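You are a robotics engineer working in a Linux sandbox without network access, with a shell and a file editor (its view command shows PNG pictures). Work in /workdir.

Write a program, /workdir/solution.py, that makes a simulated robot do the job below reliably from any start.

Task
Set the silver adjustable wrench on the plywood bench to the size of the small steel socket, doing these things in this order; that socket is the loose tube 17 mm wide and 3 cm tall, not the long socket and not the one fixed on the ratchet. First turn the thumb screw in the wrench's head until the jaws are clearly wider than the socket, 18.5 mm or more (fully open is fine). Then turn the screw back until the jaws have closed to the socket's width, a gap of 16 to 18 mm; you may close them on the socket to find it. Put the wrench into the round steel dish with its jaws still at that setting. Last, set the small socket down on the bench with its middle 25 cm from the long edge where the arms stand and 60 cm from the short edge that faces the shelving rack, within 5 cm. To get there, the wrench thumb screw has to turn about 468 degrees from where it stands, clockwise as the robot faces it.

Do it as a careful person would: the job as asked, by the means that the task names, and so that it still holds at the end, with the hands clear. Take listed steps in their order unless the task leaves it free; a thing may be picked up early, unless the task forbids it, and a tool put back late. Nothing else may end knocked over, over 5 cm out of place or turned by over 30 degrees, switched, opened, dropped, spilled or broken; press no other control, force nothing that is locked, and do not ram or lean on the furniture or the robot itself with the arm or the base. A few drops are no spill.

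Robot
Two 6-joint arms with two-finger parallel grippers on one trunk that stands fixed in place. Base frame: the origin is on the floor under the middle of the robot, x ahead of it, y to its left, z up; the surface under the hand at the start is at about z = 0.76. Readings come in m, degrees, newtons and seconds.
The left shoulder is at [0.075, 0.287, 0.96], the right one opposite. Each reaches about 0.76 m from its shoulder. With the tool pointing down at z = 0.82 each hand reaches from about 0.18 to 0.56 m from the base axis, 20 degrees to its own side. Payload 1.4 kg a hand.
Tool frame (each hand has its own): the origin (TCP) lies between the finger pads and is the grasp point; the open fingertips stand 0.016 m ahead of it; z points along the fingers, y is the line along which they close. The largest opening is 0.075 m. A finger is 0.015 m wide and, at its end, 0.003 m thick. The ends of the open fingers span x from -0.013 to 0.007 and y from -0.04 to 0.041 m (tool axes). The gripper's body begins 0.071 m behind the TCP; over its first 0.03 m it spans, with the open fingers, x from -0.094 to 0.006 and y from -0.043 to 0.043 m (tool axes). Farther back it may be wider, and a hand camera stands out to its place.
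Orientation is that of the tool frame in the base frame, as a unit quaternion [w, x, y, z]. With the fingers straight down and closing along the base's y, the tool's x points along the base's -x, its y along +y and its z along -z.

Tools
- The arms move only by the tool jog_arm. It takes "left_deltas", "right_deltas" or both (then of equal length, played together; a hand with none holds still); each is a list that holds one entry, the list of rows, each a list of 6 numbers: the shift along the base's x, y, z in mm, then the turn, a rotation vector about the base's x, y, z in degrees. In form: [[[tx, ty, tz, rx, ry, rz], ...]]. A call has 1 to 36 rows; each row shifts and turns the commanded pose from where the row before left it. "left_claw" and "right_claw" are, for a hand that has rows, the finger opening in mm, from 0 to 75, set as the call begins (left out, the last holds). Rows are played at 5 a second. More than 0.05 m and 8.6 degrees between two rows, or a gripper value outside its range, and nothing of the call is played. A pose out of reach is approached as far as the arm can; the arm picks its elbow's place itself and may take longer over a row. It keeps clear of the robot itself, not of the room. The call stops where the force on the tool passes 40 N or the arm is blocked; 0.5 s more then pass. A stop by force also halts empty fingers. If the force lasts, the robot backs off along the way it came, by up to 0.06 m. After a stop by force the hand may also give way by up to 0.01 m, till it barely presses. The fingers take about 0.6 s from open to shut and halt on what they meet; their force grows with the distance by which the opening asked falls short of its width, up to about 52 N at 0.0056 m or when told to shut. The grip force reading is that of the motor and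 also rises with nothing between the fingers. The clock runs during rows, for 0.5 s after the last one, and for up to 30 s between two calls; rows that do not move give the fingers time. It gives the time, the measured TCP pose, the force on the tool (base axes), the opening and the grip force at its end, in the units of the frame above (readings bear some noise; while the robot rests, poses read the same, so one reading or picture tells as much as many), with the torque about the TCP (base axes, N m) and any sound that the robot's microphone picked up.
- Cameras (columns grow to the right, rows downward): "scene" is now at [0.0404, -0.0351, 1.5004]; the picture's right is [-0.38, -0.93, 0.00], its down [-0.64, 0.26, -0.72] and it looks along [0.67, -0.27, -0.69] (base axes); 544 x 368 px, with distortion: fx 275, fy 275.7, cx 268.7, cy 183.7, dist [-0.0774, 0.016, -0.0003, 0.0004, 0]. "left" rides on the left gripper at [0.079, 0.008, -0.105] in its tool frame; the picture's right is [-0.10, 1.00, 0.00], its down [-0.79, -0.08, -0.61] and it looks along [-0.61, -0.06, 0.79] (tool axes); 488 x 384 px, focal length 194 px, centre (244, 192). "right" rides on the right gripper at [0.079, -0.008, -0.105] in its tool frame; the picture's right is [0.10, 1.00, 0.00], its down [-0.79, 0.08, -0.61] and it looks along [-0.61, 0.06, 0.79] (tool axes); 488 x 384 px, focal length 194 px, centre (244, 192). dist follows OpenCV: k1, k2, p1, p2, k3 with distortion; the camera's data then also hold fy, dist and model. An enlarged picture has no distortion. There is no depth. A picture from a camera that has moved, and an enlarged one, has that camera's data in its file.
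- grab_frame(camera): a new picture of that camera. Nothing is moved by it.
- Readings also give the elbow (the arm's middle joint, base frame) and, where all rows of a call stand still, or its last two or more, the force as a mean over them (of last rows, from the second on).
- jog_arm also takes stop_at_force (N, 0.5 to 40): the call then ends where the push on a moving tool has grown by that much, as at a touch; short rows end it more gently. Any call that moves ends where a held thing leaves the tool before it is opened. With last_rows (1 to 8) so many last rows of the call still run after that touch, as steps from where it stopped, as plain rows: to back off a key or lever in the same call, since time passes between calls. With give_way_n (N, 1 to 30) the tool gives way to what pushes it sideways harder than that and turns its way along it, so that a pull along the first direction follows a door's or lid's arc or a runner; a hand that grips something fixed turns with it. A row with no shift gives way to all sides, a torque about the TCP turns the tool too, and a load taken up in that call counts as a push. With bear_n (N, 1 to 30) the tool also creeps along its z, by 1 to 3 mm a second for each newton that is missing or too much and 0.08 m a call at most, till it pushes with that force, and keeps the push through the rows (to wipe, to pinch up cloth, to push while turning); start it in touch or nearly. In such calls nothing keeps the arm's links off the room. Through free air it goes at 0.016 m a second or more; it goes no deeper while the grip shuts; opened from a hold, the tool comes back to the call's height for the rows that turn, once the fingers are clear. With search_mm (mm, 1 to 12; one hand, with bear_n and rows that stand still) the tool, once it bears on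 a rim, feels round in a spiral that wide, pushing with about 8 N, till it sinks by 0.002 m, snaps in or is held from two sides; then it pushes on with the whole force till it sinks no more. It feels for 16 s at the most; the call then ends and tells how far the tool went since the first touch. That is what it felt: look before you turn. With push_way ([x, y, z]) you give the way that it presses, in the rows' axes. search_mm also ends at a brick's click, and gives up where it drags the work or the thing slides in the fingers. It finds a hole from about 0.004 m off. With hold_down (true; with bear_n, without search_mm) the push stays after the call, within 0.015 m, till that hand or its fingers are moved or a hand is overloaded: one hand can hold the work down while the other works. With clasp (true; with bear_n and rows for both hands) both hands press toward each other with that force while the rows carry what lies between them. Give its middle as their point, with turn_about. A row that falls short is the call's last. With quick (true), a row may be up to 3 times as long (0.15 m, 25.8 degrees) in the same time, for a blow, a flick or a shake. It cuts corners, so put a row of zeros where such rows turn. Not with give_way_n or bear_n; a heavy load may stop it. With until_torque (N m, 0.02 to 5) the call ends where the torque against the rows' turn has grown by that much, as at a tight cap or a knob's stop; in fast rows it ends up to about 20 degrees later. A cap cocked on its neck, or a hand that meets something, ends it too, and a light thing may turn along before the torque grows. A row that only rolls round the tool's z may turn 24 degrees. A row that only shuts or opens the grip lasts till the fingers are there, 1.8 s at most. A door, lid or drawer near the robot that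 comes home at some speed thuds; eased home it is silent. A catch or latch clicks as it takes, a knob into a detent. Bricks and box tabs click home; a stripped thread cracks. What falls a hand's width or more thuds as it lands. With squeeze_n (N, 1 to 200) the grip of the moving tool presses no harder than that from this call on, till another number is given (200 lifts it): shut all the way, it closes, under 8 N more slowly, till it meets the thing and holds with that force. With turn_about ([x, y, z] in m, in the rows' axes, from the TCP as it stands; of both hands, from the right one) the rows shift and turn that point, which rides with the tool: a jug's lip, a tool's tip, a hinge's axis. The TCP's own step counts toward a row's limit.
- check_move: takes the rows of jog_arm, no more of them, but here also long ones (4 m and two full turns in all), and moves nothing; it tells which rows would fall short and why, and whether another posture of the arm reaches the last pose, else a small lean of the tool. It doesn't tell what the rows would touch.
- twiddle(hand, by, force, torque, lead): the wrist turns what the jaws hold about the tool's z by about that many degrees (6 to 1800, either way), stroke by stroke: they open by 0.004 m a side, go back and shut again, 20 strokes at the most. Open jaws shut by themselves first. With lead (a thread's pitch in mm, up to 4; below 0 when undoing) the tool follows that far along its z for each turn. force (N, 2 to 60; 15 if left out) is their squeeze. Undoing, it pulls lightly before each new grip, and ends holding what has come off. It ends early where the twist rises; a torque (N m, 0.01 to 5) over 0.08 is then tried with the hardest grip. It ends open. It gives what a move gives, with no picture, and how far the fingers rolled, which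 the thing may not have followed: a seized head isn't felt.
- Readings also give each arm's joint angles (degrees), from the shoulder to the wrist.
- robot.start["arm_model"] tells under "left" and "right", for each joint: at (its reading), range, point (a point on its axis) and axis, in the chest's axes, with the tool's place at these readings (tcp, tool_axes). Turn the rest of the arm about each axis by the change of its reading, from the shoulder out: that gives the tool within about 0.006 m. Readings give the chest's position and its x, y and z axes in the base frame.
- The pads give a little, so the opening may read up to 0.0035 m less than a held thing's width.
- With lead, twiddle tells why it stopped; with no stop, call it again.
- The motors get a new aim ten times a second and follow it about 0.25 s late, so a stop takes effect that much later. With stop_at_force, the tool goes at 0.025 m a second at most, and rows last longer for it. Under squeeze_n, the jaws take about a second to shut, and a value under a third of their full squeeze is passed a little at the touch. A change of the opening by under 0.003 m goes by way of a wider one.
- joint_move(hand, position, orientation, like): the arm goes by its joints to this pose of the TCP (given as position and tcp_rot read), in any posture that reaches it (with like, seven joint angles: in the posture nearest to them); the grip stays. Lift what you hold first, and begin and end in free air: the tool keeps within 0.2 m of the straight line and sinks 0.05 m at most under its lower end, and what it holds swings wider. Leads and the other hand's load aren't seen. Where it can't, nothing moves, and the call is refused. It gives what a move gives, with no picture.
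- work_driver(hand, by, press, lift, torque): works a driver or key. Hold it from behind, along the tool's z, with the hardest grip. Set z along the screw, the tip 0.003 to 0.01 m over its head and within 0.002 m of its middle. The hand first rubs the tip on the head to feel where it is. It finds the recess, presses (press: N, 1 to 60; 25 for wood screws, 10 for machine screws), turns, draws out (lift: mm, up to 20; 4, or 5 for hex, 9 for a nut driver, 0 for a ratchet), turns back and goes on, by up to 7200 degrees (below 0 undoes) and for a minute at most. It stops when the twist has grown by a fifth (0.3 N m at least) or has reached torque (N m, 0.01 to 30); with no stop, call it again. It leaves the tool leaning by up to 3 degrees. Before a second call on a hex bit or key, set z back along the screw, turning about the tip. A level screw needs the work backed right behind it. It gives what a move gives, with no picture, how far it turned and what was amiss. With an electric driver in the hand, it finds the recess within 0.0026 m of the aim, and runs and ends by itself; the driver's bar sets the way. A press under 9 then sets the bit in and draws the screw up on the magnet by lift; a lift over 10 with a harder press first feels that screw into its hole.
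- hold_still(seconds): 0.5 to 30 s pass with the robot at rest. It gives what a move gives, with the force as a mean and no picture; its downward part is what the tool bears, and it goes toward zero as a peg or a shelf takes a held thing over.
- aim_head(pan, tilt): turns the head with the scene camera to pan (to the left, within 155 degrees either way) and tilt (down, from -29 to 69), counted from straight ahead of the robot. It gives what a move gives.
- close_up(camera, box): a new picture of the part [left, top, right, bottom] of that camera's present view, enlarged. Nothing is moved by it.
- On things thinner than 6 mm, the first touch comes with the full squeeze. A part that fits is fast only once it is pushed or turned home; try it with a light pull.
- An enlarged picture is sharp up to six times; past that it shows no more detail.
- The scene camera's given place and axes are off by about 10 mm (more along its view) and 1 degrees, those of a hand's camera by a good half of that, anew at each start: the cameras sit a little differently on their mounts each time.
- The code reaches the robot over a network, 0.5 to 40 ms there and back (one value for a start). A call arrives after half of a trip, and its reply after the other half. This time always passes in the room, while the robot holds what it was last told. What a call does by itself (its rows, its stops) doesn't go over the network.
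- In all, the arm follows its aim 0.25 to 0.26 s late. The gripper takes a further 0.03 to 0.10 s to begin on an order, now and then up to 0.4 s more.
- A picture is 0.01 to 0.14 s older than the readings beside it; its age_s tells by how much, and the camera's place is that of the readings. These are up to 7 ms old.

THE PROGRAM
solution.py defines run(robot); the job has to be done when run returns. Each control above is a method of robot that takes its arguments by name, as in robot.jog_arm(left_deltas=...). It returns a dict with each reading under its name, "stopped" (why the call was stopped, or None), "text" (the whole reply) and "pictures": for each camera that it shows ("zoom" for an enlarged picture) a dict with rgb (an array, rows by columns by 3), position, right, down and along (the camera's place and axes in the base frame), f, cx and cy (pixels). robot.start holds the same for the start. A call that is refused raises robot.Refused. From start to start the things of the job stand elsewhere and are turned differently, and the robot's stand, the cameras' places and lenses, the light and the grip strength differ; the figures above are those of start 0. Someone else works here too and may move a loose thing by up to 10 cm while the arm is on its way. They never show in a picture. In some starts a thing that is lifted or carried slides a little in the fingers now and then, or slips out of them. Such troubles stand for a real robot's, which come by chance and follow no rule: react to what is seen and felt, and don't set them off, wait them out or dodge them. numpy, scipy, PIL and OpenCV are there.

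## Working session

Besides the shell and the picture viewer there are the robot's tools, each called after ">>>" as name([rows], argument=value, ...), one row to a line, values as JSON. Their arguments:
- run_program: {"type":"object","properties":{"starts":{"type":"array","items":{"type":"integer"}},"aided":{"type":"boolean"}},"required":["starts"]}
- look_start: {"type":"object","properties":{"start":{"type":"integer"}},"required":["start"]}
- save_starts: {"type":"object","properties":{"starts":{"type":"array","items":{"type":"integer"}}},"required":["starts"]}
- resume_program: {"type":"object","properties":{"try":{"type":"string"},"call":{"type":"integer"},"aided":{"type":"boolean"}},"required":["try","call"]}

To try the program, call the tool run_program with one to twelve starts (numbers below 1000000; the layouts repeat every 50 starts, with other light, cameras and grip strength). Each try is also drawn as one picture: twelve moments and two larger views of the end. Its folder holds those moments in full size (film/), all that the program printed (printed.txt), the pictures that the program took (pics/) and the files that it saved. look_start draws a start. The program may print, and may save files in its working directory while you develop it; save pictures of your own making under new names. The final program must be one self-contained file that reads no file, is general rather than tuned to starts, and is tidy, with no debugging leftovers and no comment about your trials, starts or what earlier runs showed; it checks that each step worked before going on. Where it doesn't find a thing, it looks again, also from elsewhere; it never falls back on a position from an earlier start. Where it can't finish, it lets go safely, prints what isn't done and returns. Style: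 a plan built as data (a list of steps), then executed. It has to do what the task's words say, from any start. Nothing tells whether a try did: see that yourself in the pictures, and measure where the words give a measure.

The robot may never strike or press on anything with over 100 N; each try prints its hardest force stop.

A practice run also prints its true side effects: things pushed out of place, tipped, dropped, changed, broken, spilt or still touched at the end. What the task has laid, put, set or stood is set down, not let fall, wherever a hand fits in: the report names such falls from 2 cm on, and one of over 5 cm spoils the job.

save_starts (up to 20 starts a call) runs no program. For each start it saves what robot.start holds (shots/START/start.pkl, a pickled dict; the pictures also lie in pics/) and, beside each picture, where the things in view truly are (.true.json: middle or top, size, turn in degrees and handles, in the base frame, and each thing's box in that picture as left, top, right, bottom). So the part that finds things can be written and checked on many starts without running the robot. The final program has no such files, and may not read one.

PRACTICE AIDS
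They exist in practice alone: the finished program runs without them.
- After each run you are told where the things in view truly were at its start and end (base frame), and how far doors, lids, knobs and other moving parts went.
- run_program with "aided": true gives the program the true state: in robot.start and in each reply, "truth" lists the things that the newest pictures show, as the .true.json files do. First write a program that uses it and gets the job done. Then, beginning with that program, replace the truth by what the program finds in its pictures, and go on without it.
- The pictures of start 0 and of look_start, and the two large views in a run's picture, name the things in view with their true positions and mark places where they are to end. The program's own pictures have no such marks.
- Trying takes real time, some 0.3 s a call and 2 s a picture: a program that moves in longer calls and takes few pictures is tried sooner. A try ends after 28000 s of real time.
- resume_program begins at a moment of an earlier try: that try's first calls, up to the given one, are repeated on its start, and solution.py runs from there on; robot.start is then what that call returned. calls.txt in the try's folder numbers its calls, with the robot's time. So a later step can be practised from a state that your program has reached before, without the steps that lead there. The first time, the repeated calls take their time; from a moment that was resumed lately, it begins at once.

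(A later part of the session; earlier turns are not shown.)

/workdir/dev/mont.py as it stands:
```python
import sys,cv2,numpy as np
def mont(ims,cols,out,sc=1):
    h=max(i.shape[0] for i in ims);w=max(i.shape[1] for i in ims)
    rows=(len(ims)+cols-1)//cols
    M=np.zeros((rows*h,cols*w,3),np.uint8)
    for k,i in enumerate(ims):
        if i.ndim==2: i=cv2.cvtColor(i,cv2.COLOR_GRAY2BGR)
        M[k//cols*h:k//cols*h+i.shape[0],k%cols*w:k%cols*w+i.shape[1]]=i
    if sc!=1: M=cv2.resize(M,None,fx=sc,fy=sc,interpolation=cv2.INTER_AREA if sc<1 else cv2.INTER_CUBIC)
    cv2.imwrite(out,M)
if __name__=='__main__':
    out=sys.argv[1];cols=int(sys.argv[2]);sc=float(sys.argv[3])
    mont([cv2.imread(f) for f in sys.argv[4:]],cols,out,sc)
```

```bash
cd /workdir; grep -l "thumb" shots/*/pics/*.true.json | head -20; python3 - <<'E'
import json,glob
for f in glob.glob('shots/*/pics/*.true.json'):
    for t in json.load(open(f))['things']:
        if 'thumb' in t['name']: print(f,t)
E
cat shots/1/pics/000_scene.true.json
```

```text
shots/15/pics/000_left.true.json
shots/15/pics/000_right.true.json
shots/15/pics/000_scene.true.json
shots/19/pics/000_left.true.json
shots/19/pics/000_right.true.json
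shots/19/pics/000_scene.true.json
shots/23/pics/000_left.true.json
shots/23/pics/000_right.true.json
shots/23/pics/000_scene.true.json
shots/26/pics/000_left.true.json
shots/26/pics/000_right.true.json
shots/26/pics/000_scene.true.json
shots/29/pics/000_left.true.json
shots/29/pics/000_right.true.json
shots/29/pics/000_scene.true.json
shots/34/pics/000_left.true.json
shots/34/pics/000_right.true.json
shots/34/pics/000_scene.true.json
shots/35/pics/000_left.true.json
shots/35/pics/000_right.true.json
shots/23/pics/000_scene.true.json {'name': 'wrench thumb screw', 'centre': [0.29, 0.014, 0.765], 'handles': [[0.29, 0.014, 0.765]], 'moves': 'turns', 'axis': [0.95, 0.3, 0.0], 'pivot': [0.29, 0.014, 0.765], 'now': 1657.1, 'shut_open': [0.0, 2276.0]}
shots/23/pics/000_right.true.json {'name': 'wrench thumb screw', 'centre': [0.29, 0.014, 0.765], 'handles': [[0.29, 0.014, 0.765]], 'moves': 'turns', 'axis': [0.95, 0.3, 0.0], 'pivot': [0.29, 0.014, 0.765], 'now': 1657.1, 'shut_open': [0.0, 2276.0], 'box': [339, 95, 346, 103]}
shots/23/pics/000_left.true.json {'name': 'wrench thumb screw', 'centre': [0.29, 0.014, 0.765], 'handles': [[0.29, 0.014, 0.765]], 'moves': 'turns', 'axis': [0.95, 0.3, 0.0], 'pivot': [0.29, 0.014, 0.765], 'now': 1657.1, 'shut_open': [0.0, 2276.0], 'box': [162, 95, 171, 105]}
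shots/8/pics/000_scene.true.json {'name': 'wrench thumb screw', 'centre': [0.416, -0.057, 0.765], 'handles': [[0.416, -0.057, 0.765]], 'moves': 'turns', 'axis': [0.52, 0.85, 0.0], 'pivot': [0.416, -0.057, 0.765], 'now': 1657.1, 'shut_open': [0.0, 2276.0]}
shots/8/pics/000_right.true.json {'name': 'wrench thumb screw', 'centre': [0.416, -0.057, 0.765], 'handles': [[0.416, -0.057, 0.765]], 'moves': 'turns', 'axis': [0.52, 0.85, 0.0], 'pivot': [0.416, -0.057, 0.765], 'now': 1657.1, 'shut_open': [0.0, 2276.0], 'box': [325, 162, 332, 169]}
shots/8/pics/000_left.true.json {'name': 'wrench thumb screw', 'centre': [0.416, -0.057, 0.765], 'handles': [[0.416, -0.057, 0.765]], 'moves': 'turns', 'axis': [0.52, 0.85, 0.0], 'pivot': [0.416, -0.057, 0.765], 'now': 1657.1, 'shut_open': [0.0, 2276.0]}
shots/35/pics/000_scene.true.json {'name': 'wrench thumb screw', 'centre': [0.373, 0.066, 0.765], 'handles': [[0.373, 0.066, 0.765]], 'moves': 'turns', 'axis': [0.54, -0.84, 0.0], 'pivot': [0.373, 0.066, 0.765], 'now': 1657.1, 'shut_open': [0.0, 2276.0]}
shots/35/pics/000_right.true.json {'name': 'wrench thumb screw', 'centre': [0.373, 0.066, 0.765], 'handles': [[0.373, 0.066, 0.765]], 'moves': 'turns', 'axis': [0.54, -0.84, 0.0], 'pivot': [0.373, 0.066, 0.765], 'now': 1657.1, 'shut_open': [0.0, 2276.0]}
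shots/35/pics/000_left.true.json {'name': 'wrench thumb screw', 'centre': [0.373, 0.066, 0.765], 'handles': [[0.373, 0.066, 0.765]], 'moves': 'turns', 'axis': [0.54, -0.84, 0.0], 'pivot': [0.373, 0.066, 0.765], 'now': 1657.1, 'shut_open': [0.0, 2276.0], 'box': [203, 144, 211, 151]}
shots/26/pics/000_scene.true.json {'name': 'wrench thumb screw', 'centre': [0.338, 0.027, 0.765], 'handles': [[0.338, 0.027, 0.765]], 'moves': 'turns', 'axis': [0.67, -0.75, 0.0], 'pivot': [0.338, 0.027, 0.765], 'now': 1657.1, 'shut_open': [0.0, 2276.0]}
shots/26/pics/000_right.true.json {'name': 'wrench thumb screw', 'centre': [0.338, 0.027, 0.765], 'handles': [[0.338, 0.027, 0.765]], 'moves': 'turns', 'axis': [0.67, -0.75, 0.0], 'pivot': [0.338, 0.027, 0.765], 'now': 1657.1, 'shut_open': [0.0, 2276.0], 'box': [320, 125, 328, 132]}
shots/26/pics/000_left.true.json {'name': 'wrench thumb screw', 'centre': [0.338, 0.027, 0.765], 'handles': [[0.338, 0.027, 0.765]], 'moves': 'turns', 'axis': [0.67, -0.75, 0.0], 'pivot': [0.338, 0.027, 0.765], 'now': 1657.1, 'shut_open': [0.0, 2276.0], 'box': [172, 125, 181, 133]}
shots/68/pics/000_scene.true.json {'name': 'wrench thumb screw', 'centre': [0.345, 0.009, 0.765], 'handles': [[0.345, 0.009, 0.765]], 'moves': 'turns', 'axis': [0.99, -0.14, 0.0], 'pivot': [0.345, 0.009, 0.765], 'now': 1657.1, 'shut_open': [0.0, 2276.0]}
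shots/68/pics/000_right.true.json {'name': 'wrench thumb screw', 'centre': [0.345, 0.009, 0.765], 'handles': [[0.345, 0.009, 0.765]], 'moves': 'turns', 'axis': [0.99, -0.14, 0.0], 'pivot': [0.345, 0.009, 0.765], 'now': 1657.1, 'shut_open': [0.0, 2276.0], 'box': [304, 115, 311, 123]}
shots/68/pics/000_left.true.json {'name': 'wrench thumb screw', 'centre': [0.345, 0.009, 0.765], 'handles': [[0.345, 0.009, 0.765]], 'moves': 'turns', 'axis': [0.99, -0.14, 0.0], 'pivot': [0.345, 0.009, 0.765], 'now': 1657.1, 'shut_open': [0.0, 2276.0], 'box': [172, 127, 179, 134]}
shots/19/pics/000_scene.true.json {'name': 'wrench thumb screw', 'centre': [0.362, 0.07, 0.765], 'handles': [[0.362, 0.07, 0.765]], 'moves': 'turns', 'axis': [1.0, 0.08, 0.0], 'pivot': [0.362, 0.07, 0.765], 'now': 1657.1, 'shut_open': [0.0, 2276.0]}
shots/19/pics/000_right.true.json {'name': 'wrench thumb screw', 'centre': [0.362, 0.07, 0.765], 'handles': [[0.362, 0.07, 0.765]], 'moves': 'turns', 'axis': [1.0, 0.08, 0.0], 'pivot': [0.362, 0.07, 0.765], 'now': 1657.1, 'shut_open': [0.0, 2276.0]}
shots/19/pics/000_left.true.json {'name': 'wrench thumb screw', 'centre': [0.362, 0.07, 0.765], 'handles': [[0.362, 0.07, 0.765]], 'moves': 'turns', 'axis': [1.0, 0.08, 0.0], 'pivot': [0.362, 0.07, 0.765], 'now': 1657.1, 'shut_open': [0.0, 2276.0], 'box': [201, 142, 207, 149]}
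shots/29/pics/000_scene.true.json {'name': 'wrench thumb screw', 'centre': [0.376, -0.056, 0.765], 'handles': [[0.376, -0.056, 0.765]], 'moves': 'turns', 'axis': [0.91, 0.42, 0.0], 'pivot': [0.376, -0.056, 0.765], 'now': 1657.1, 'shut_open': [0.0, 2276.0]}
shots/29/pics/000_right.true.json {'name': 'wrench thumb screw', 'centre': [0.376, -0.056, 0.765], 'handles': [[0.376, -0.056, 0.765]], 'moves': 'turns', 'axis': [0.91, 0.42, 0.0], 'pivot': [0.376, -0.056, 0.765], 'now': 1657.1, 'shut_open': [0.0, 2276.0], 'box': [321, 137, 327, 144]}
shots/29/pics/000_left.true.json {'name': 'wrench thumb screw', 'centre': [0.376, -0.056, 0.765], 'handles': [[0.376, -0.056, 0.765]], 'moves': 'turns', 'axis': [0.91, 0.42, 0.0], 'pivot': [0.376, -0.056, 0.765], 'now': 1657.1, 'shut_open': [0.0, 2276.0]}
shots/41/pics/000_scene.true.json {'name': 'wrench thumb screw', 'centre': [0.374, 0.086, 0.765], 'handles': [[0.374, 0.086, 0.765]], 'moves': 'turns', 'axis': [0.72, -0.7, 0.0], 'pivot': [0.374, 0.086, 0.765], 'now': 1657.1, 'shut_open': [0.0, 2276.0]}
shots/41/pics/000_right.true.json {'name': 'wrench thumb screw', 'centre': [0.374, 0.086, 0.765], 'handles': [[0.374, 0.086, 0.765]], 'moves': 'turns', 'axis': [0.72, -0.7, 0.0], 'pivot': [0.374, 0.086, 0.765], 'now': 1657.1, 'shut_open': [0.0, 2276.0]}
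shots/41/pics/000_left.true.json {'name': 'wrench thumb screw', 'centre': [0.374, 0.086, 0.765], 'handles': [[0.374, 0.086, 0.765]], 'moves': 'turns', 'axis': [0.72, -0.7, 0.0], 'pivot': [0.374, 0.086, 0.765], 'now': 1657.1, 'shut_open': [0.0, 2276.0], 'box': [201, 156, 208, 162]}
shots/44/pics/000_scene.true.json {'name': 'wrench thumb screw', 'centre': [0.343, 0.046, 0.765], 'handles': [[0.343, 0.046, 0.765]], 'moves': 'turns', 'axis': [0.92, 0.4, 0.0], 'pivot': [0.343, 0.046, 0.765], 'now': 1657.1, 'shut_open': [0.0, 2276.0]}
shots/44/pics/000_right.true.json {'name': 'wrench thumb screw', 'centre': [0.343, 0.046, 0.765], 'handles': [[0.343, 0.046, 0.765]], 'moves': 'turns', 'axis': [0.92, 0.4, 0.0], 'pivot': [0.343, 0.046, 0.765], 'now': 1657.1, 'shut_open': [0.0, 2276.0], 'box': [333, 136, 339, 143]}
shots/44/pics/000_left.true.json {'name': 'wrench thumb screw', 'centre': [0.343, 0.046, 0.765], 'handles': [[0.343, 0.046, 0.765]], 'moves': 'turns', 'axis': [0.92, 0.4, 0.0], 'pivot': [0.343, 0.046, 0.765], 'now': 1657.1, 'shut_open': [0.0, 2276.0], 'box': [187, 135, 195, 143]}
shots/15/pics/000_scene.true.json {'name': 'wrench thumb screw', 'centre': [0.384, -0.069, 0.765], 'handles': [[0.384, -0.069, 0.765]], 'moves': 'turns', 'axis': [0.64, 0.77, 0.0], 'pivot': [0.384, -0.069, 0.765], 'now': 1657.1, 'shut_open': [0.0, 2276.0]}
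shots/15/pics/000_right.true.json {'name': 'wrench thumb screw', 'centre': [0.384, -0.069, 0.765], 'handles': [[0.384, -0.069, 0.765]], 'moves': 'turns', 'axis': [0.64, 0.77, 0.0], 'pivot': [0.384, -0.069, 0.765], 'now': 1657.1, 'shut_open': [0.0, 2276.0], 'box': [321, 142, 329, 149]}
shots/15/pics/000_left.true.json {'name': 'wrench thumb screw', 'centre': [0.384, -0.069, 0.765], 'handles': [[0.384, -0.069, 0.765]], 'moves': 'turns', 'axis': [0.64, 0.77, 0.0], 'pivot': [0.384, -0.069, 0.765], 'now': 1657.1, 'shut_open': [0.0, 2276.0]}
shots/45/pics/000_scene.true.json {'name': 'wrench thumb screw', 'centre': [0.341, 0.018, 0.765], 'handles': [[0.341, 0.018, 0.765]], 'moves': 'turns', 'axis': [1.0, -0.02, 0.0], 'pivot': [0.341, 0.018, 0.765], 'now': 1657.1, 'shut_open': [0.0, 2276.0]}
shots/45/pics/000_right.true.json {'name': 'wrench thumb screw', 'centre': [0.341, 0.018, 0.765], 'handles': [[0.341, 0.018, 0.765]], 'moves': 'turns', 'axis': [1.0, -0.02, 0.0], 'pivot': [0.341, 0.018, 0.765], 'now': 1657.1, 'shut_open': [0.0, 2276.0]}
shots/45/pics/000_left.true.json {'name': 'wrench thumb screw', 'centre': [0.341, 0.018, 0.765], 'handles': [[0.341, 0.018, 0.765]], 'moves': 'turns', 'axis': [1.0, -0.02, 0.0], 'pivot': [0.341, 0.018, 0.765], 'now': 1657.1, 'shut_open': [0.0, 2276.0], 'box': [214, 153, 220, 159]}
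shots/40/pics/000_scene.true.json {'name': 'wrench thumb screw', 'centre': [0.295, -0.02, 0.765], 'handles': [[0.295, -0.02, 0.765]], 'moves': 'turns', 'axis': [0.92, 0.39, 0.0], 'pivot': [0.295, -0.02, 0.765], 'now': 1657.1, 'shut_open': [0.0, 2276.0]}
shots/40/pics/000_right.true.json {'name': 'wrench thumb screw', 'centre': [0.295, -0.02, 0.765], 'handles': [[0.295, -0.02, 0.765]], 'moves': 'turns', 'axis': [0.92, 0.39, 0.0], 'pivot': [0.295, -0.02, 0.765], 'now': 1657.1, 'shut_open': [0.0, 2276.0], 'box': [311, 107, 318, 115]}
shots/40/pics/000_left.true.json {'name': 'wrench thumb screw', 'centre': [0.295, -0.02, 0.765], 'handles': [[0.295, -0.02, 0.765]], 'moves': 'turns', 'axis': [0.92, 0.39, 0.0], 'pivot': [0.295, -0.02, 0.765], 'now': 1657.1, 'shut_open': [0.0, 2276.0], 'box': [163, 89, 172, 99]}
shots/34/pics/000_scene.true.json {'name': 'wrench thumb screw', 'centre': [0.307, 0.014, 0.765], 'handles': [[0.307, 0.014, 0.765]], 'moves': 'turns', 'axis': [0.88, -0.47, 0.0], 'pivot': [0.307, 0.014, 0.765], 'now': 1657.1, 'shut_open': [0.0, 2276.0]}
shots/34/pics/000_right.true.json {'name': 'wrench thumb screw', 'centre': [0.307, 0.014, 0.765], 'handles': [[0.307, 0.014, 0.765]], 'moves': 'turns', 'axis': [0.88, -0.47, 0.0], 'pivot': [0.307, 0.014, 0.765], 'now': 1657.1, 'shut_open': [0.0, 2276.0], 'box': [321, 103, 330, 112]}
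shots/34/pics/000_left.true.json {'name': 'wrench thumb screw', 'centre': [0.307, 0.014, 0.765], 'handles': [[0.307, 0.014, 0.765]], 'moves': 'turns', 'axis': [0.88, -0.47, 0.0], 'pivot': [0.307, 0.014, 0.765], 'now': 1657.1, 'shut_open': [0.0, 2276.0], 'box': [194, 140, 202, 148]}
{"time_s": 0.0, "things": [{"name": "adjustable wrench", "centre": [0.425, 0.044, 0.765], "size": [0.152, 0.041, 0.011], "yaw": -17.0, "tilt": 1, "foot_top_z": [0.757, 0.772], "box": [281, 138, 308, 171]}, {"name": "steel parts dish", "centre": [0.593, -0.192, 0.781], "size": [0.15, 0.146, 0.042], "yaw": 61.0, "tilt": 0, "foot_top_z": [0.76, 0.802], "box": [348, 114, 371, 146]}, {"name": "small 7/16 inch socket", "centre": [0.546, -0.075, 0.774], "size": [0.017, 0.017, 0.028], "yaw": 24.0, "tilt": 0, "foot_top_z": [0.76, 0.788], "box": [330, 129, 336, 137]}, {"name": "plywood bench top", "top": [0.559, 0.078, 0.76], "size": [1.44, 0.42], "yaw": -45.0, "box": [69, 4, 438, 282]}]}
```

View /workdir/runs/002_start1/pics/000_scene.png

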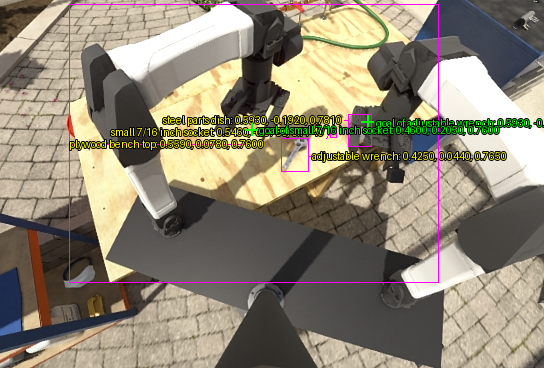

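```bash
cd /workdir; cat > dev/lib0.py <<'E'
import numpy as np, cv2, pickle
from scipy.spatial.transform import Rotation as Rot
np.set_printoptions(precision=4,suppress=True,linewidth=200)
def q2R(q): return Rot.from_quat([q[1],q[2],q[3],q[0]]).as_matrix()
def rv(v): return Rot.from_rotvec(np.radians(v)).as_matrix()
DOWN=np.diag([-1.,1,-1])
class R:
    def __init__(s,robot):
        s.r=robot; s.last=robot.start; s.n=0
        s.cmd={h:[np.array(s.last[h+'_position']),q2R(s.last[h+'_tcp_rot'])] for h in('left','right')}
    def pose(s,h): return np.array(s.last[h+'_position']),q2R(s.last[h+'_tcp_rot'])
    def rows(s,h,p,Rm,step=30,ang=7,n=None):
        p0,R0=s.cmd[h]
        d=(np.array(p)-p0)*1000; w=np.degrees(Rot.from_matrix(Rm@R0.T).as_rotvec())
        n=n or int(max(1,np.ceil(np.linalg.norm(d)/step),np.ceil(np.linalg.norm(w)/ang)))
        return [list(map(float,np.r_[d,w]/n))]*n
    def go(s,h,p,Rm=None,claw=None,step=30,ang=7,rest=0,**k):
        if Rm is None: Rm=s.cmd[h][1]
        rows=s.rows(h,p,Rm,step,ang)+[[0.]*6]*rest
        while rows:
            a={h+'_deltas':[rows[:36]]}; rows=rows[36:]
            if claw is not None: a[h+'_claw']=claw
            s.last=s.r.jog_arm(**a,**k)
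        s.cmd[h]=[np.array(p,float),Rm]
        P,Q=s.pose(h)
        print(h,'t',s.last['clock'],'cmd',np.array(p),'err mm',(P-p)*1000,'rot',np.degrees(Rot.from_matrix(Q@Rm.T).as_rotvec()),'F',s.last[h+'_contact_force'],'open',s.last[h+'_opening'],s.last['stopped'],list(s.last.get('pictures',{})))
        return s.last
    def truth(s,name):
        for t in s.last.get('truth',[]):
            if name in t['name']: return t
def proj(pic,P):
    d=np.array(P)-pic['position']
    z=d@pic['along']
    x=d@pic['right']/z;y=d@pic['down']/z
    if 'dist' in pic:
        k=pic['dist'];r2=x*x+y*y;g=1+k[0]*r2+k[1]*r2*r2;x=x*g;y=y*g
    return np.array([pic['cx']+pic['f']*x,pic['cy']+pic.get('fy',pic['f'])*y])
E
cat dev/lib0.py > solution.py; cat >> solution.py <<'E'
def run(robot):
    r=R(robot)
    print(robot.start.keys()); print(robot.start['truth'])
    print([m for m in dir(robot) if not m.startswith('_')])
    W=np.array(r.truth('adjustable')['centre']);yaw=np.radians(r.truth('adjustable')['yaw'])
    u=np.array([np.cos(yaw),np.sin(yaw),0])
    H=W+0.05*u
    r.go('left',[0.2,0.42,1.0]); print(r.last['text'])
    r.go('right',[0.2,-0.42,1.0])
    o=robot.aim_head(pan=0,tilt=55); print(o['text'],list(o['pictures']))
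    o=robot.grab_frame(camera='scene'); print(o['text'],o.keys())
    c=proj(o['pictures']['scene'],W)
    o=robot.close_up(camera='scene',box=[int(c[0]-45),int(c[1]-30),int(c[0]+45),int(c[1]+30)]); print(o['text'],{k:(v if k!='rgb' else v.shape) for k,v in o['pictures']['zoom'].items()})
    def shots(P):
        o=robot.grab_frame(camera='right'); c=proj(o['pictures']['right'],P); print(c,o.get('truth'))
        for w in (100,45):
            o=robot.close_up(camera='right',box=[int(c[0]-w),int(c[1]-w*.8),int(c[0]+w),int(c[1]+w*.8)]); print(o['text'],{k:(v if k!='rgb' else v.shape) for k,v in o['pictures']['zoom'].items()})
    r.go('right',H+[0,0,0.12])
    r.go('right',H+[0,0,0.035]); shots(H)
    r.go('right',H+[0,0,0.035],rv([0,35,0])@DOWN); shots(H)
    r.go('right',H+[-0.03,0,0.035],rv([0,-35,0])@DOWN); shots(H)
E
```

```text
(no output)
```

>>> run_program(starts=[4], aided=true)

```text
start 4: the program ran to its end; ended at 15 s after 18 calls; force stops 0; side effects: none; picture: runs/005_start4/film.png
truly, at the start (base frame, m): adjustable wrench middle [0.426, 0.029, 0.765], turned -92.0 degrees; steel parts dish middle [0.48, -0.184, 0.781], turned 29.0 degrees; small 7/16 inch socket middle [0.37, 0.01, 0.774], turned -84.0 degrees; plywood bench top top [0.45, 0.06, 0.76], turned -90.0 degrees; wrench sliding jaw middle [0.435, -0.028, 0.766], slid to 0.0157 (shut 0.0, open 0.022)
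truly, at the end (base frame, m): wrench thumb screw middle [0.425, -0.01, 0.765], turned to 1657.1 degrees (shut 0.0, open 2276.0); adjustable wrench middle [0.426, 0.029, 0.765], turned -92.0 degrees; steel parts dish middle [0.48, -0.184, 0.781], turned 29.0 degrees; small 7/16 inch socket middle [0.37, 0.01, 0.774], turned -84.0 degrees; plywood bench top top [0.45, 0.06, 0.76], turned -90.0 degrees; wrench sliding jaw middle [0.435, -0.028, 0.766], slid to 0.0157 (shut 0.0, open 0.022)
truly, parts that move: wrench sliding jaw slides from 0 (shut) to 22 (open) mm: 15.7 at the start, 15.7 to 15.7 on the way, 15.7 at the end; wrench thumb screw turns from 0 (shut) to 2276 (open) degrees: 1657.1 at the start, 1657.1 to 1657.1 on the way, 1657.1 at the end; hose connector release collar slides from 0 (shut) to 4 (open) mm: -0 at the start, -0 to -0 on the way, -0 at the end
-0.98, 0.0], 'now': -0.0, 'shut_open': [0.0, 0.004]}, {'name': 'hose quick connector', 'centre': [0.854, -0.125, 0.777], 'size': [0.028, 0.028, 0.053], 'yaw': -11.0, 'tilt': 90, 'foot_top_z': [0.762, 0.792]}]
2.40 times; it has an f, cx and cy of its own {'position': array([ 0.3644, -0.0294,  0.9198]), 'right': array([-0.0982,  0.995 ,  0.0227]), 'down': array([0.8818, 0.0764, 0.4653]), 'along': array([ 0.4611,  0.0656, -0.8849]), 'f': 466.6, 'cx': 248.8, 'cy': 244.8, 'age_s': 0.09, 'rgb': (384, 488, 3)}
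5.33 times; it has an f, cx and cy of its own {'position': array([ 0.3644, -0.0294,  0.9198]), 'right': array([-0.0982,  0.995 ,  0.0227]), 'down': array([0.8819, 0.0764, 0.4652]), 'along': array([ 0.4611,  0.0656, -0.8849]), 'f': 1036.9, 'cx': 254.7, 'cy': 309.3, 'age_s': 0.11, 'rgb': (384, 488, 3)}
right t 15.4 cmd [ 0.3943 -0.021   0.8   ] err mm [1.645  1.6695 2.4   ] rot [  1.2392 -23.9205  -0.0932] F [1.4, -0.3, 0.9] open 0.0752 None []
[242.0726 140.0974] [{'name': 'wrench thumb screw', 'centre': [0.425, -0.01, 0.765], 'handles': [[0.425, -0.01, 0.765]], 'moves': 'turns', 'axis': [0.92, 0.39, 0.0], 'pivot': [0.425, -0.01, 0.765], 'now': 1657.1, 'shut_open': [0.0, 2276.0]}, {'name': 'adjustable wrench', 'centre': [0.426, 0.029, 0.765], 'size': [0.152, 0.041, 0.011], 'yaw': -92.0, 'tilt': 1, 'foot_top_z': [0.757, 0.772]}, {'name': 'steel parts dish', 'centre': [0.48, -0.184, 0.781], 'size': [0.15, 0.146, 0.042], 'yaw': 29.0, 'tilt': 0, 'foot_top_z': [0.76, 0.802]}, {'name': 'small 7/16 inch socket', 'centre': [0.37, 0.01, 0.774], 'size': [0.017, 0.017, 0.028], 'yaw': -84.0, 'tilt': 0, 'foot_top_z': [0.76, 0.788]}, {'name': 'plywood bench top', 'top': [0.45, 0.06, 0.76], 'size': [1.44, 0.42], 'yaw': -90.0}, {'name': 'wrench sliding jaw', 'centre': [0.435, -0.028, 0.766], 'moves': 'slides', 'axis': [0.92, 0.39, 0.0], 'now': 0.0157, 'shut_open': [0.0, 0.022]}]
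2.40 times; it has an f, cx and cy of its own {'position': array([ 0.2653, -0.0263,  0.7882]), 'right': array([-0.0522,  0.9967, -0.062 ]), 'down': array([-0.1179,  0.0556,  0.9915]), 'along': array([0.9917, 0.0592, 0.1145]), 'f': 466.6, 'cx': 248.8, 'cy': 316.8, 'age_s': 0.093, 'rgb': (384, 488, 3)}
5.33 times; it has an f, cx and cy of its own {'position': array([ 0.2653, -0.0263,  0.7882]), 'right': array([-0.0523,  0.9968, -0.062 ]), 'down': array([-0.1178,  0.0556,  0.9915]), 'along': array([0.9917, 0.0592, 0.1145]), 'f': 1036.9, 'cx': 254.7, 'cy': 469.3, 'age_s': 0.089, 'rgb': (384, 488, 3)}
```

```bash
cd /workdir; ls runs/005_start4 runs/005_start4/pics; cut -c1-420 runs/005_start4/printed.txt; cat runs/005_start4/calls.txt
```

```text
runs/005_start4:
calls.txt
film
film.png
pics
printed.txt
solution.py

runs/005_start4/pics:
000_left.json
000_left.png
000_right.json
000_right.png
000_scene.json
000_scene.png
005_scene.json
005_scene.png
006_zoom.json
006_zoom.png
009_right.json
009_right.png
010_zoom.json
010_zoom.png
011_zoom.json
011_zoom.png
014_right.json
014_right.png
015_zoom.json
015_zoom.png
016_zoom.json
016_zoom.png
018_right.json
018_right.png
019_zoom.json
019_zoom.png
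020_zoom.json
020_zoom.png
dict_keys(['stopped', 'text', 'clock', 'left_position', 'left_tcp_rot', 'left_contact_force', 'left_ft_torque', 'left_opening', 'left_grasp_force', 'left_joint angles', 'left_elbow', 'right_position', 'right_tcp_rot', 'right_contact_force', 'right_ft_torque', 'right_opening', 'right_grasp_force', 'right_joint angles', 'right_elbow', 'chest position', 'chest axes', 'head pan, tilt', 'truth', 'pictures', 'arm_model'])
[{'name': 'adjustable wrench', 'centre': [0.426, 0.029, 0.765], 'size': [0.152, 0.041, 0.011], 'yaw': -92.0, 'tilt': 1, 'foot_top_z': [0.757, 0.772]}, {'name': 'steel parts dish', 'centre': [0.48, -0.184, 0.781], 'size': [0.15, 0.146, 0.042], 'yaw': 29.0, 'tilt': 0, 'foot_top_z': [0.76, 0.802]}, {'name': 'small 7/16 inch socket', 'centre': [0.37, 0.01, 0.774], 'size': [0.017, 0.017, 0.028], 'yaw': -84.0, 'tilt': 0, '
['Refused', 'start']
left t 2.8 cmd [0.2  0.42 1.  ] err mm [-0.5  1.8 -1.4] rot [0.573  0.115  0.1141] F [-0.8, -2.6, -2.4] open 0.0747 None []
clock: 2.8
left_position: [0.1995, 0.4218, 0.9986]
left_tcp_rot: [-0.001, -0.001, 1.0, 0.001]
left_contact_force: [-0.8, -2.6, -2.4]
left_ft_torque: [0.08, -0.02, 0.05]
left_opening: 0.0747
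left_grasp_force: 0.0
left_joint angles: [-33.4, -11.1, 0.0, 110.4, 80.8, 90.1, -33.3]
left_elbow: [0.0358, 0.2817, 1.2173]
right_position: [0.3024, -0.1492, 0.9966]
right_tcp_rot: [0.01, 0.0, 1.0, 0.003]
right_contact_force: [-0.3, -0.7, 0.3]
right_ft_torque: [-0.02, 0.0, 0.01]
right_opening: 0.0752
right_grasp_force: 0.1
right_joint angles: [27.9, 10.3, 0.0, 89.3, 79.2, 90.2, 27.9]
right_elbow: [0.1175, -0.2695, 1.2182]
left joints allow a turn about the tool's z of: [80.0, -170.0]
chest position: [-0.0001, -0.0002, 0.96]
chest axes: [[1.0, 0.0, 0.0], [0.0, 1.0, 0.0], [0.0, 0.0, 1.0]]
head pan, tilt: [-17.2, 63.7]
right t 5.3 cmd [ 0.2  -0.42  1.  ] err mm [ 0.2 -0.9 -1.4] rot [-0.4563  0.2294 -0.2331] F [-1.4, 1.5, -0.4] open 0.0752 None []
clock: 6.5
left_position: [0.1998, 0.4217, 0.9987]
left_tcp_rot: [-0.001, -0.001, 1.0, 0.0]
left_contact_force: [-1.2, -2.0, -3.4]
left_ft_torque: [0.09, -0.01, 0.03]
left_opening: 0.0747
left_grasp_force: 0.0
left_joint angles: [-33.4, -11.1, 0.0, 110.4, 80.8, 90.1, -33.3]
left_elbow: [0.0358, 0.2817, 1.2173]
right_position: [0.2002, -0.4209, 0.9987]
right_tcp_rot: [0.008, 0.001, 1.0, -0.001]
right_contact_force: [-1.8, 2.2, -2.1]
right_ft_torque: [-0.07, 0.02, -0.06]
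right_opening: 0.0752
right_grasp_force: 0.0
right_joint angles: [-33.6, -11.9, 0.0, 110.8, 80.3, 89.6, -33.5]
right_elbow: [0.0304, -0.2823, 1.2185]
chest position: [-0.0001, -0.0002, 0.96]
chest axes: [[1.0, 0.0, 0.0], [0.0, 1.0, 0.0], [0.0, 0.0, 1.0]]
head pan, tilt: [0.0, 55.0] []
taken dict_keys(['stopped', 'text', 'taken', 'truth', 'pictures'])
6.00 times; it has an f, cx and cy of its own {'position': array([ 0.0347, -0.    ,  1.4833]), 'right': array([ 0., -1.,  0.]), 'down': array([-0.8191,  0.    , -0.5736]), 'along': array([ 0.5736,  0.    , -0.8191]), 'f': 1369.5, 'cx': 324.7, 'cy': 32.8, 'age_s': 0.078, 'rgb': (371, 544, 3)}
right t 10.3 cmd [ 0.4243 -0.021   0.885 ] err mm [-0.455  -0.7305  3.1   ] rot [ 0.6876 -0.1139  0.0065] F [-9.2, -7.1, -2.1] open 0.0752 None []
right t 11.4 cmd [ 0.4243 -0.021   0.8   ] err mm [2.045  1.9695 6.9   ] rot [ 0.917  -0.4574  0.0078] F [0.2, -0.9, 1.1] open 0.0752 None []
[240.0846 156.8037] [{'name': 'wrench thumb screw', 'centre': [0.425, -0.01, 0.765], 'handles': [[0.425, -0.01, 0.765]], 'moves': 'turns', 'axis': [0.92, 0.39, 0.0], 'pivot': [0.425, -0.01, 0.765], 'now': 1657.1, 'shut_open': [0.0, 2276.0]}, {'name': 'adjustable wrench', 'centre': [0.426, 0.029, 0.765], 'size': [0.152, 0.041, 0.011], 'yaw': -92.0, 'tilt': 1, 'foot_top_z': [0.757, 0.772]}, {'name': 'steel parts dish',
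2.40 times; it has an f, cx and cy of its own {'position': array([ 0.3444, -0.0288,  0.909 ]), 'right': array([-0.1005,  0.9948,  0.0203]), 'down': array([0.7702, 0.0648, 0.6345]), 'along': array([ 0.6298,  0.0793, -0.7727]), 'f': 466.6, 'cx': 253.6, 'cy': 278.4, 'age_s': 0.098, 'rgb': (384, 488, 3)}
5.33 times; it has an f, cx and cy of its own {'position': array([ 0.3445, -0.0288,  0.9091]), 'right': array([-0.1003,  0.9948,  0.0203]), 'down': array([0.7702, 0.0648, 0.6345]), 'along': array([ 0.6298,  0.0792, -0.7727]), 'f': 1036.9, 'cx': 265.3, 'cy': 384.0, 'age_s': 0.095, 'rgb': (384, 488, 3)}
right t 12.6 cmd [ 0.4243 -0.021   0.8   ] err mm [-0.355  -0.4305  3.1   ] rot [  0.2898 -25.0158   0.1509] F [-2.4, -1.4, 1.2] open 0.0752 None []
[242.8188 170.0997] [{'name': 'wrench thumb screw', 'centre': [0.425, -0.01, 0.765], 'handles': [[0.425, -0.01, 0.765]], 'moves': 'turns', 'axis': [0.92, 0.39, 0.0], 'pivot': [0.425, -0.01, 0.765], 'now': 1657.1, 'shut_open': [0.0, 2276.0]}, {'name': 'adjustable wrench', 'centre': [0.426, 0.029, 0.765], 'size': [0.152, 0.041, 0.011], 'yaw': -92.0, 'tilt': 1, 'foot_top_z': [0.757, 0.772]}, {'name': 'steel parts dish',
2.40 times; it has an f, cx and cy of its own {'position': array([ 0.3644, -0.0294,  0.9198]), 'right': array([-0.0982,  0.995 ,  0.0227]), 'down': array([0.8818, 0.0764, 0.4653]), 'along': array([ 0.4611,  0.0656, -0.8849]), 'f': 466.6, 'cx': 248.8, 'cy': 244.8, 'age_s': 0.09, 'rgb': (384, 488, 3)}
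5.33 times; it has an f, cx and cy of its own {'position': array([ 0.3644, -0.0294,  0.9198]), 'right': array([-0.0982,  0.995 ,  0.0227]), 'down': array([0.8819, 0.0764, 0.4652]), 'along': array([ 0.4611,  0.0656, -0.8849]), 'f': 1036.9, 'cx': 254.7, 'cy': 309.3, 'age_s': 0.11, 'rgb': (384, 488, 3)}
right t 15.4 cmd [ 0.3943 -0.021   0.8   ] err mm [1.645  1.6695 2.4   ] rot [  1.2392 -23.9205  -0.0932] F [1.4, -0.3, 0.9] open 0.0752 None []
[242.0726 140.0974] [{'name': 'wrench thumb screw', 'centre': [0.425, -0.01, 0.765], 'handles': [[0.425, -0.01, 0.765]], 'moves': 'turns', 'axis': [0.92, 0.39, 0.0], 'pivot': [0.425, -0.01, 0.765], 'now': 1657.1, 'shut_open': [0.0, 2276.0]}, {'name': 'adjustable wrench', 'centre': [0.426, 0.029, 0.765], 'size': [0.152, 0.041, 0.011], 'yaw': -92.0, 'tilt': 1, 'foot_top_z': [0.757, 0.772]}, {'name': 'steel parts dish',
2.40 times; it has an f, cx and cy of its own {'position': array([ 0.2653, -0.0263,  0.7882]), 'right': array([-0.0522,  0.9967, -0.062 ]), 'down': array([-0.1179,  0.0556,  0.9915]), 'along': array([0.9917, 0.0592, 0.1145]), 'f': 466.6, 'cx': 248.8, 'cy': 316.8, 'age_s': 0.093, 'rgb': (384, 488, 3)}
5.33 times; it has an f, cx and cy of its own {'position': array([ 0.2653, -0.0263,  0.7882]), 'right': array([-0.0523,  0.9968, -0.062 ]), 'down': array([-0.1178,  0.0556,  0.9915]), 'along': array([0.9917, 0.0592, 0.1145]), 'f': 1036.9, 'cx': 254.7, 'cy': 469.3, 'age_s': 0.089, 'rgb': (384, 488, 3)}
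1 2.8 s jog_arm
2 5.3 s jog_arm
3 6.5 s aim_head
4 6.5 s grab_frame
5 6.5 s close_up
6 10.3 s jog_arm
7 11.4 s jog_arm
8 11.4 s grab_frame
9 11.4 s close_up
10 11.5 s close_up
11 12.6 s jog_arm
12 12.6 s grab_frame
13 12.6 s close_up
14 12.7 s close_up
15 15.4 s jog_arm
16 15.4 s grab_frame
17 15.4 s close_up
18 15.5 s close_up
```

View /workdir/runs/005_start4/film.png

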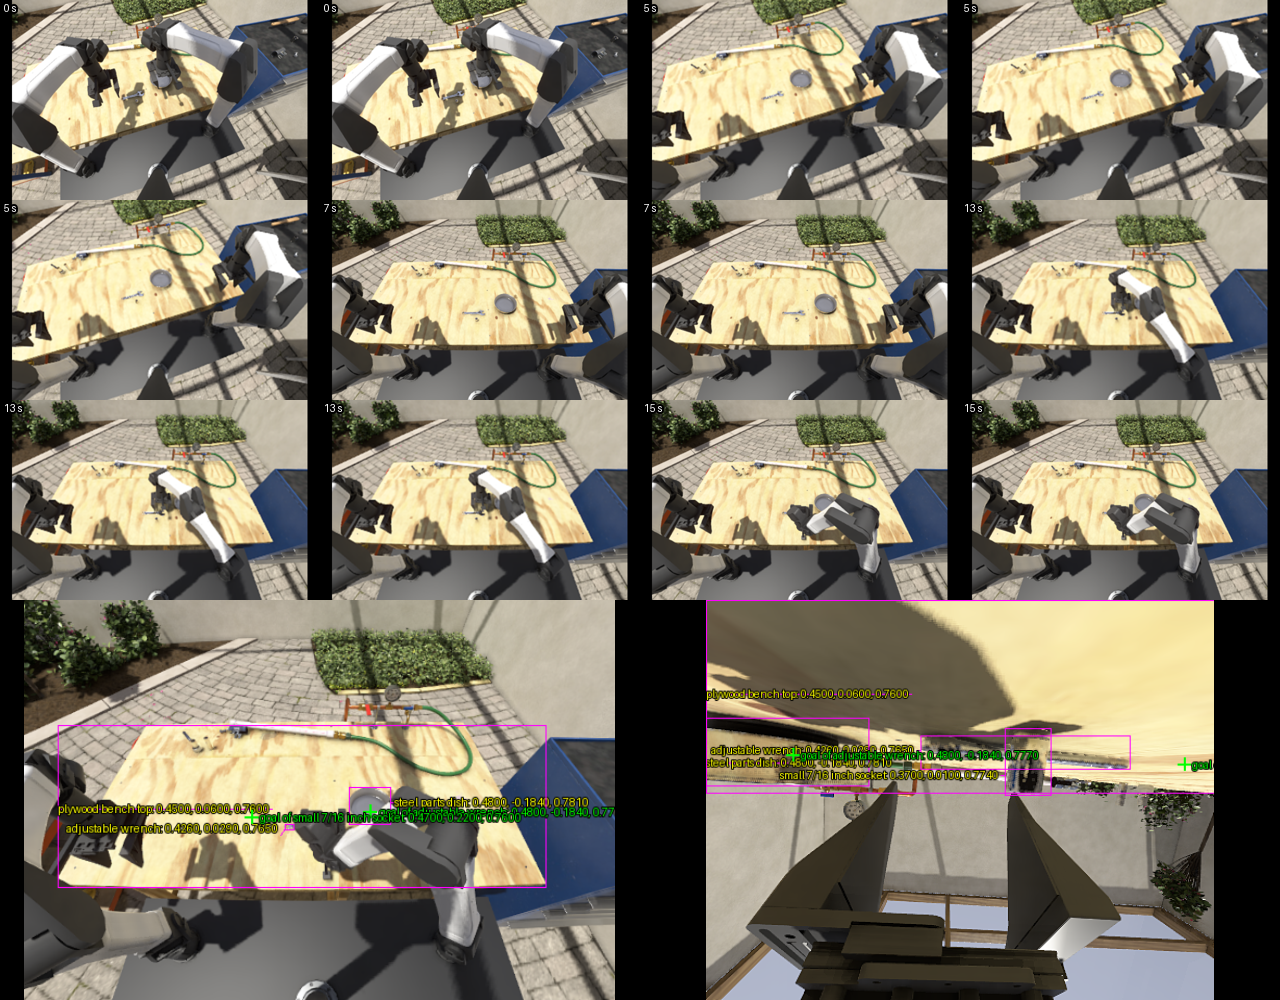

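```bash
cd /workdir; P=runs/005_start4/pics; python3 dev/mont.py dev/m.png 3 1.3 $P/005_scene.png $P/006_zoom.png $P/009_right.png $P/010_zoom.png $P/011_zoom.png $P/016_zoom.png $P/018_right.png $P/019_zoom.png $P/020_zoom.png
```

```text
(no output)
```

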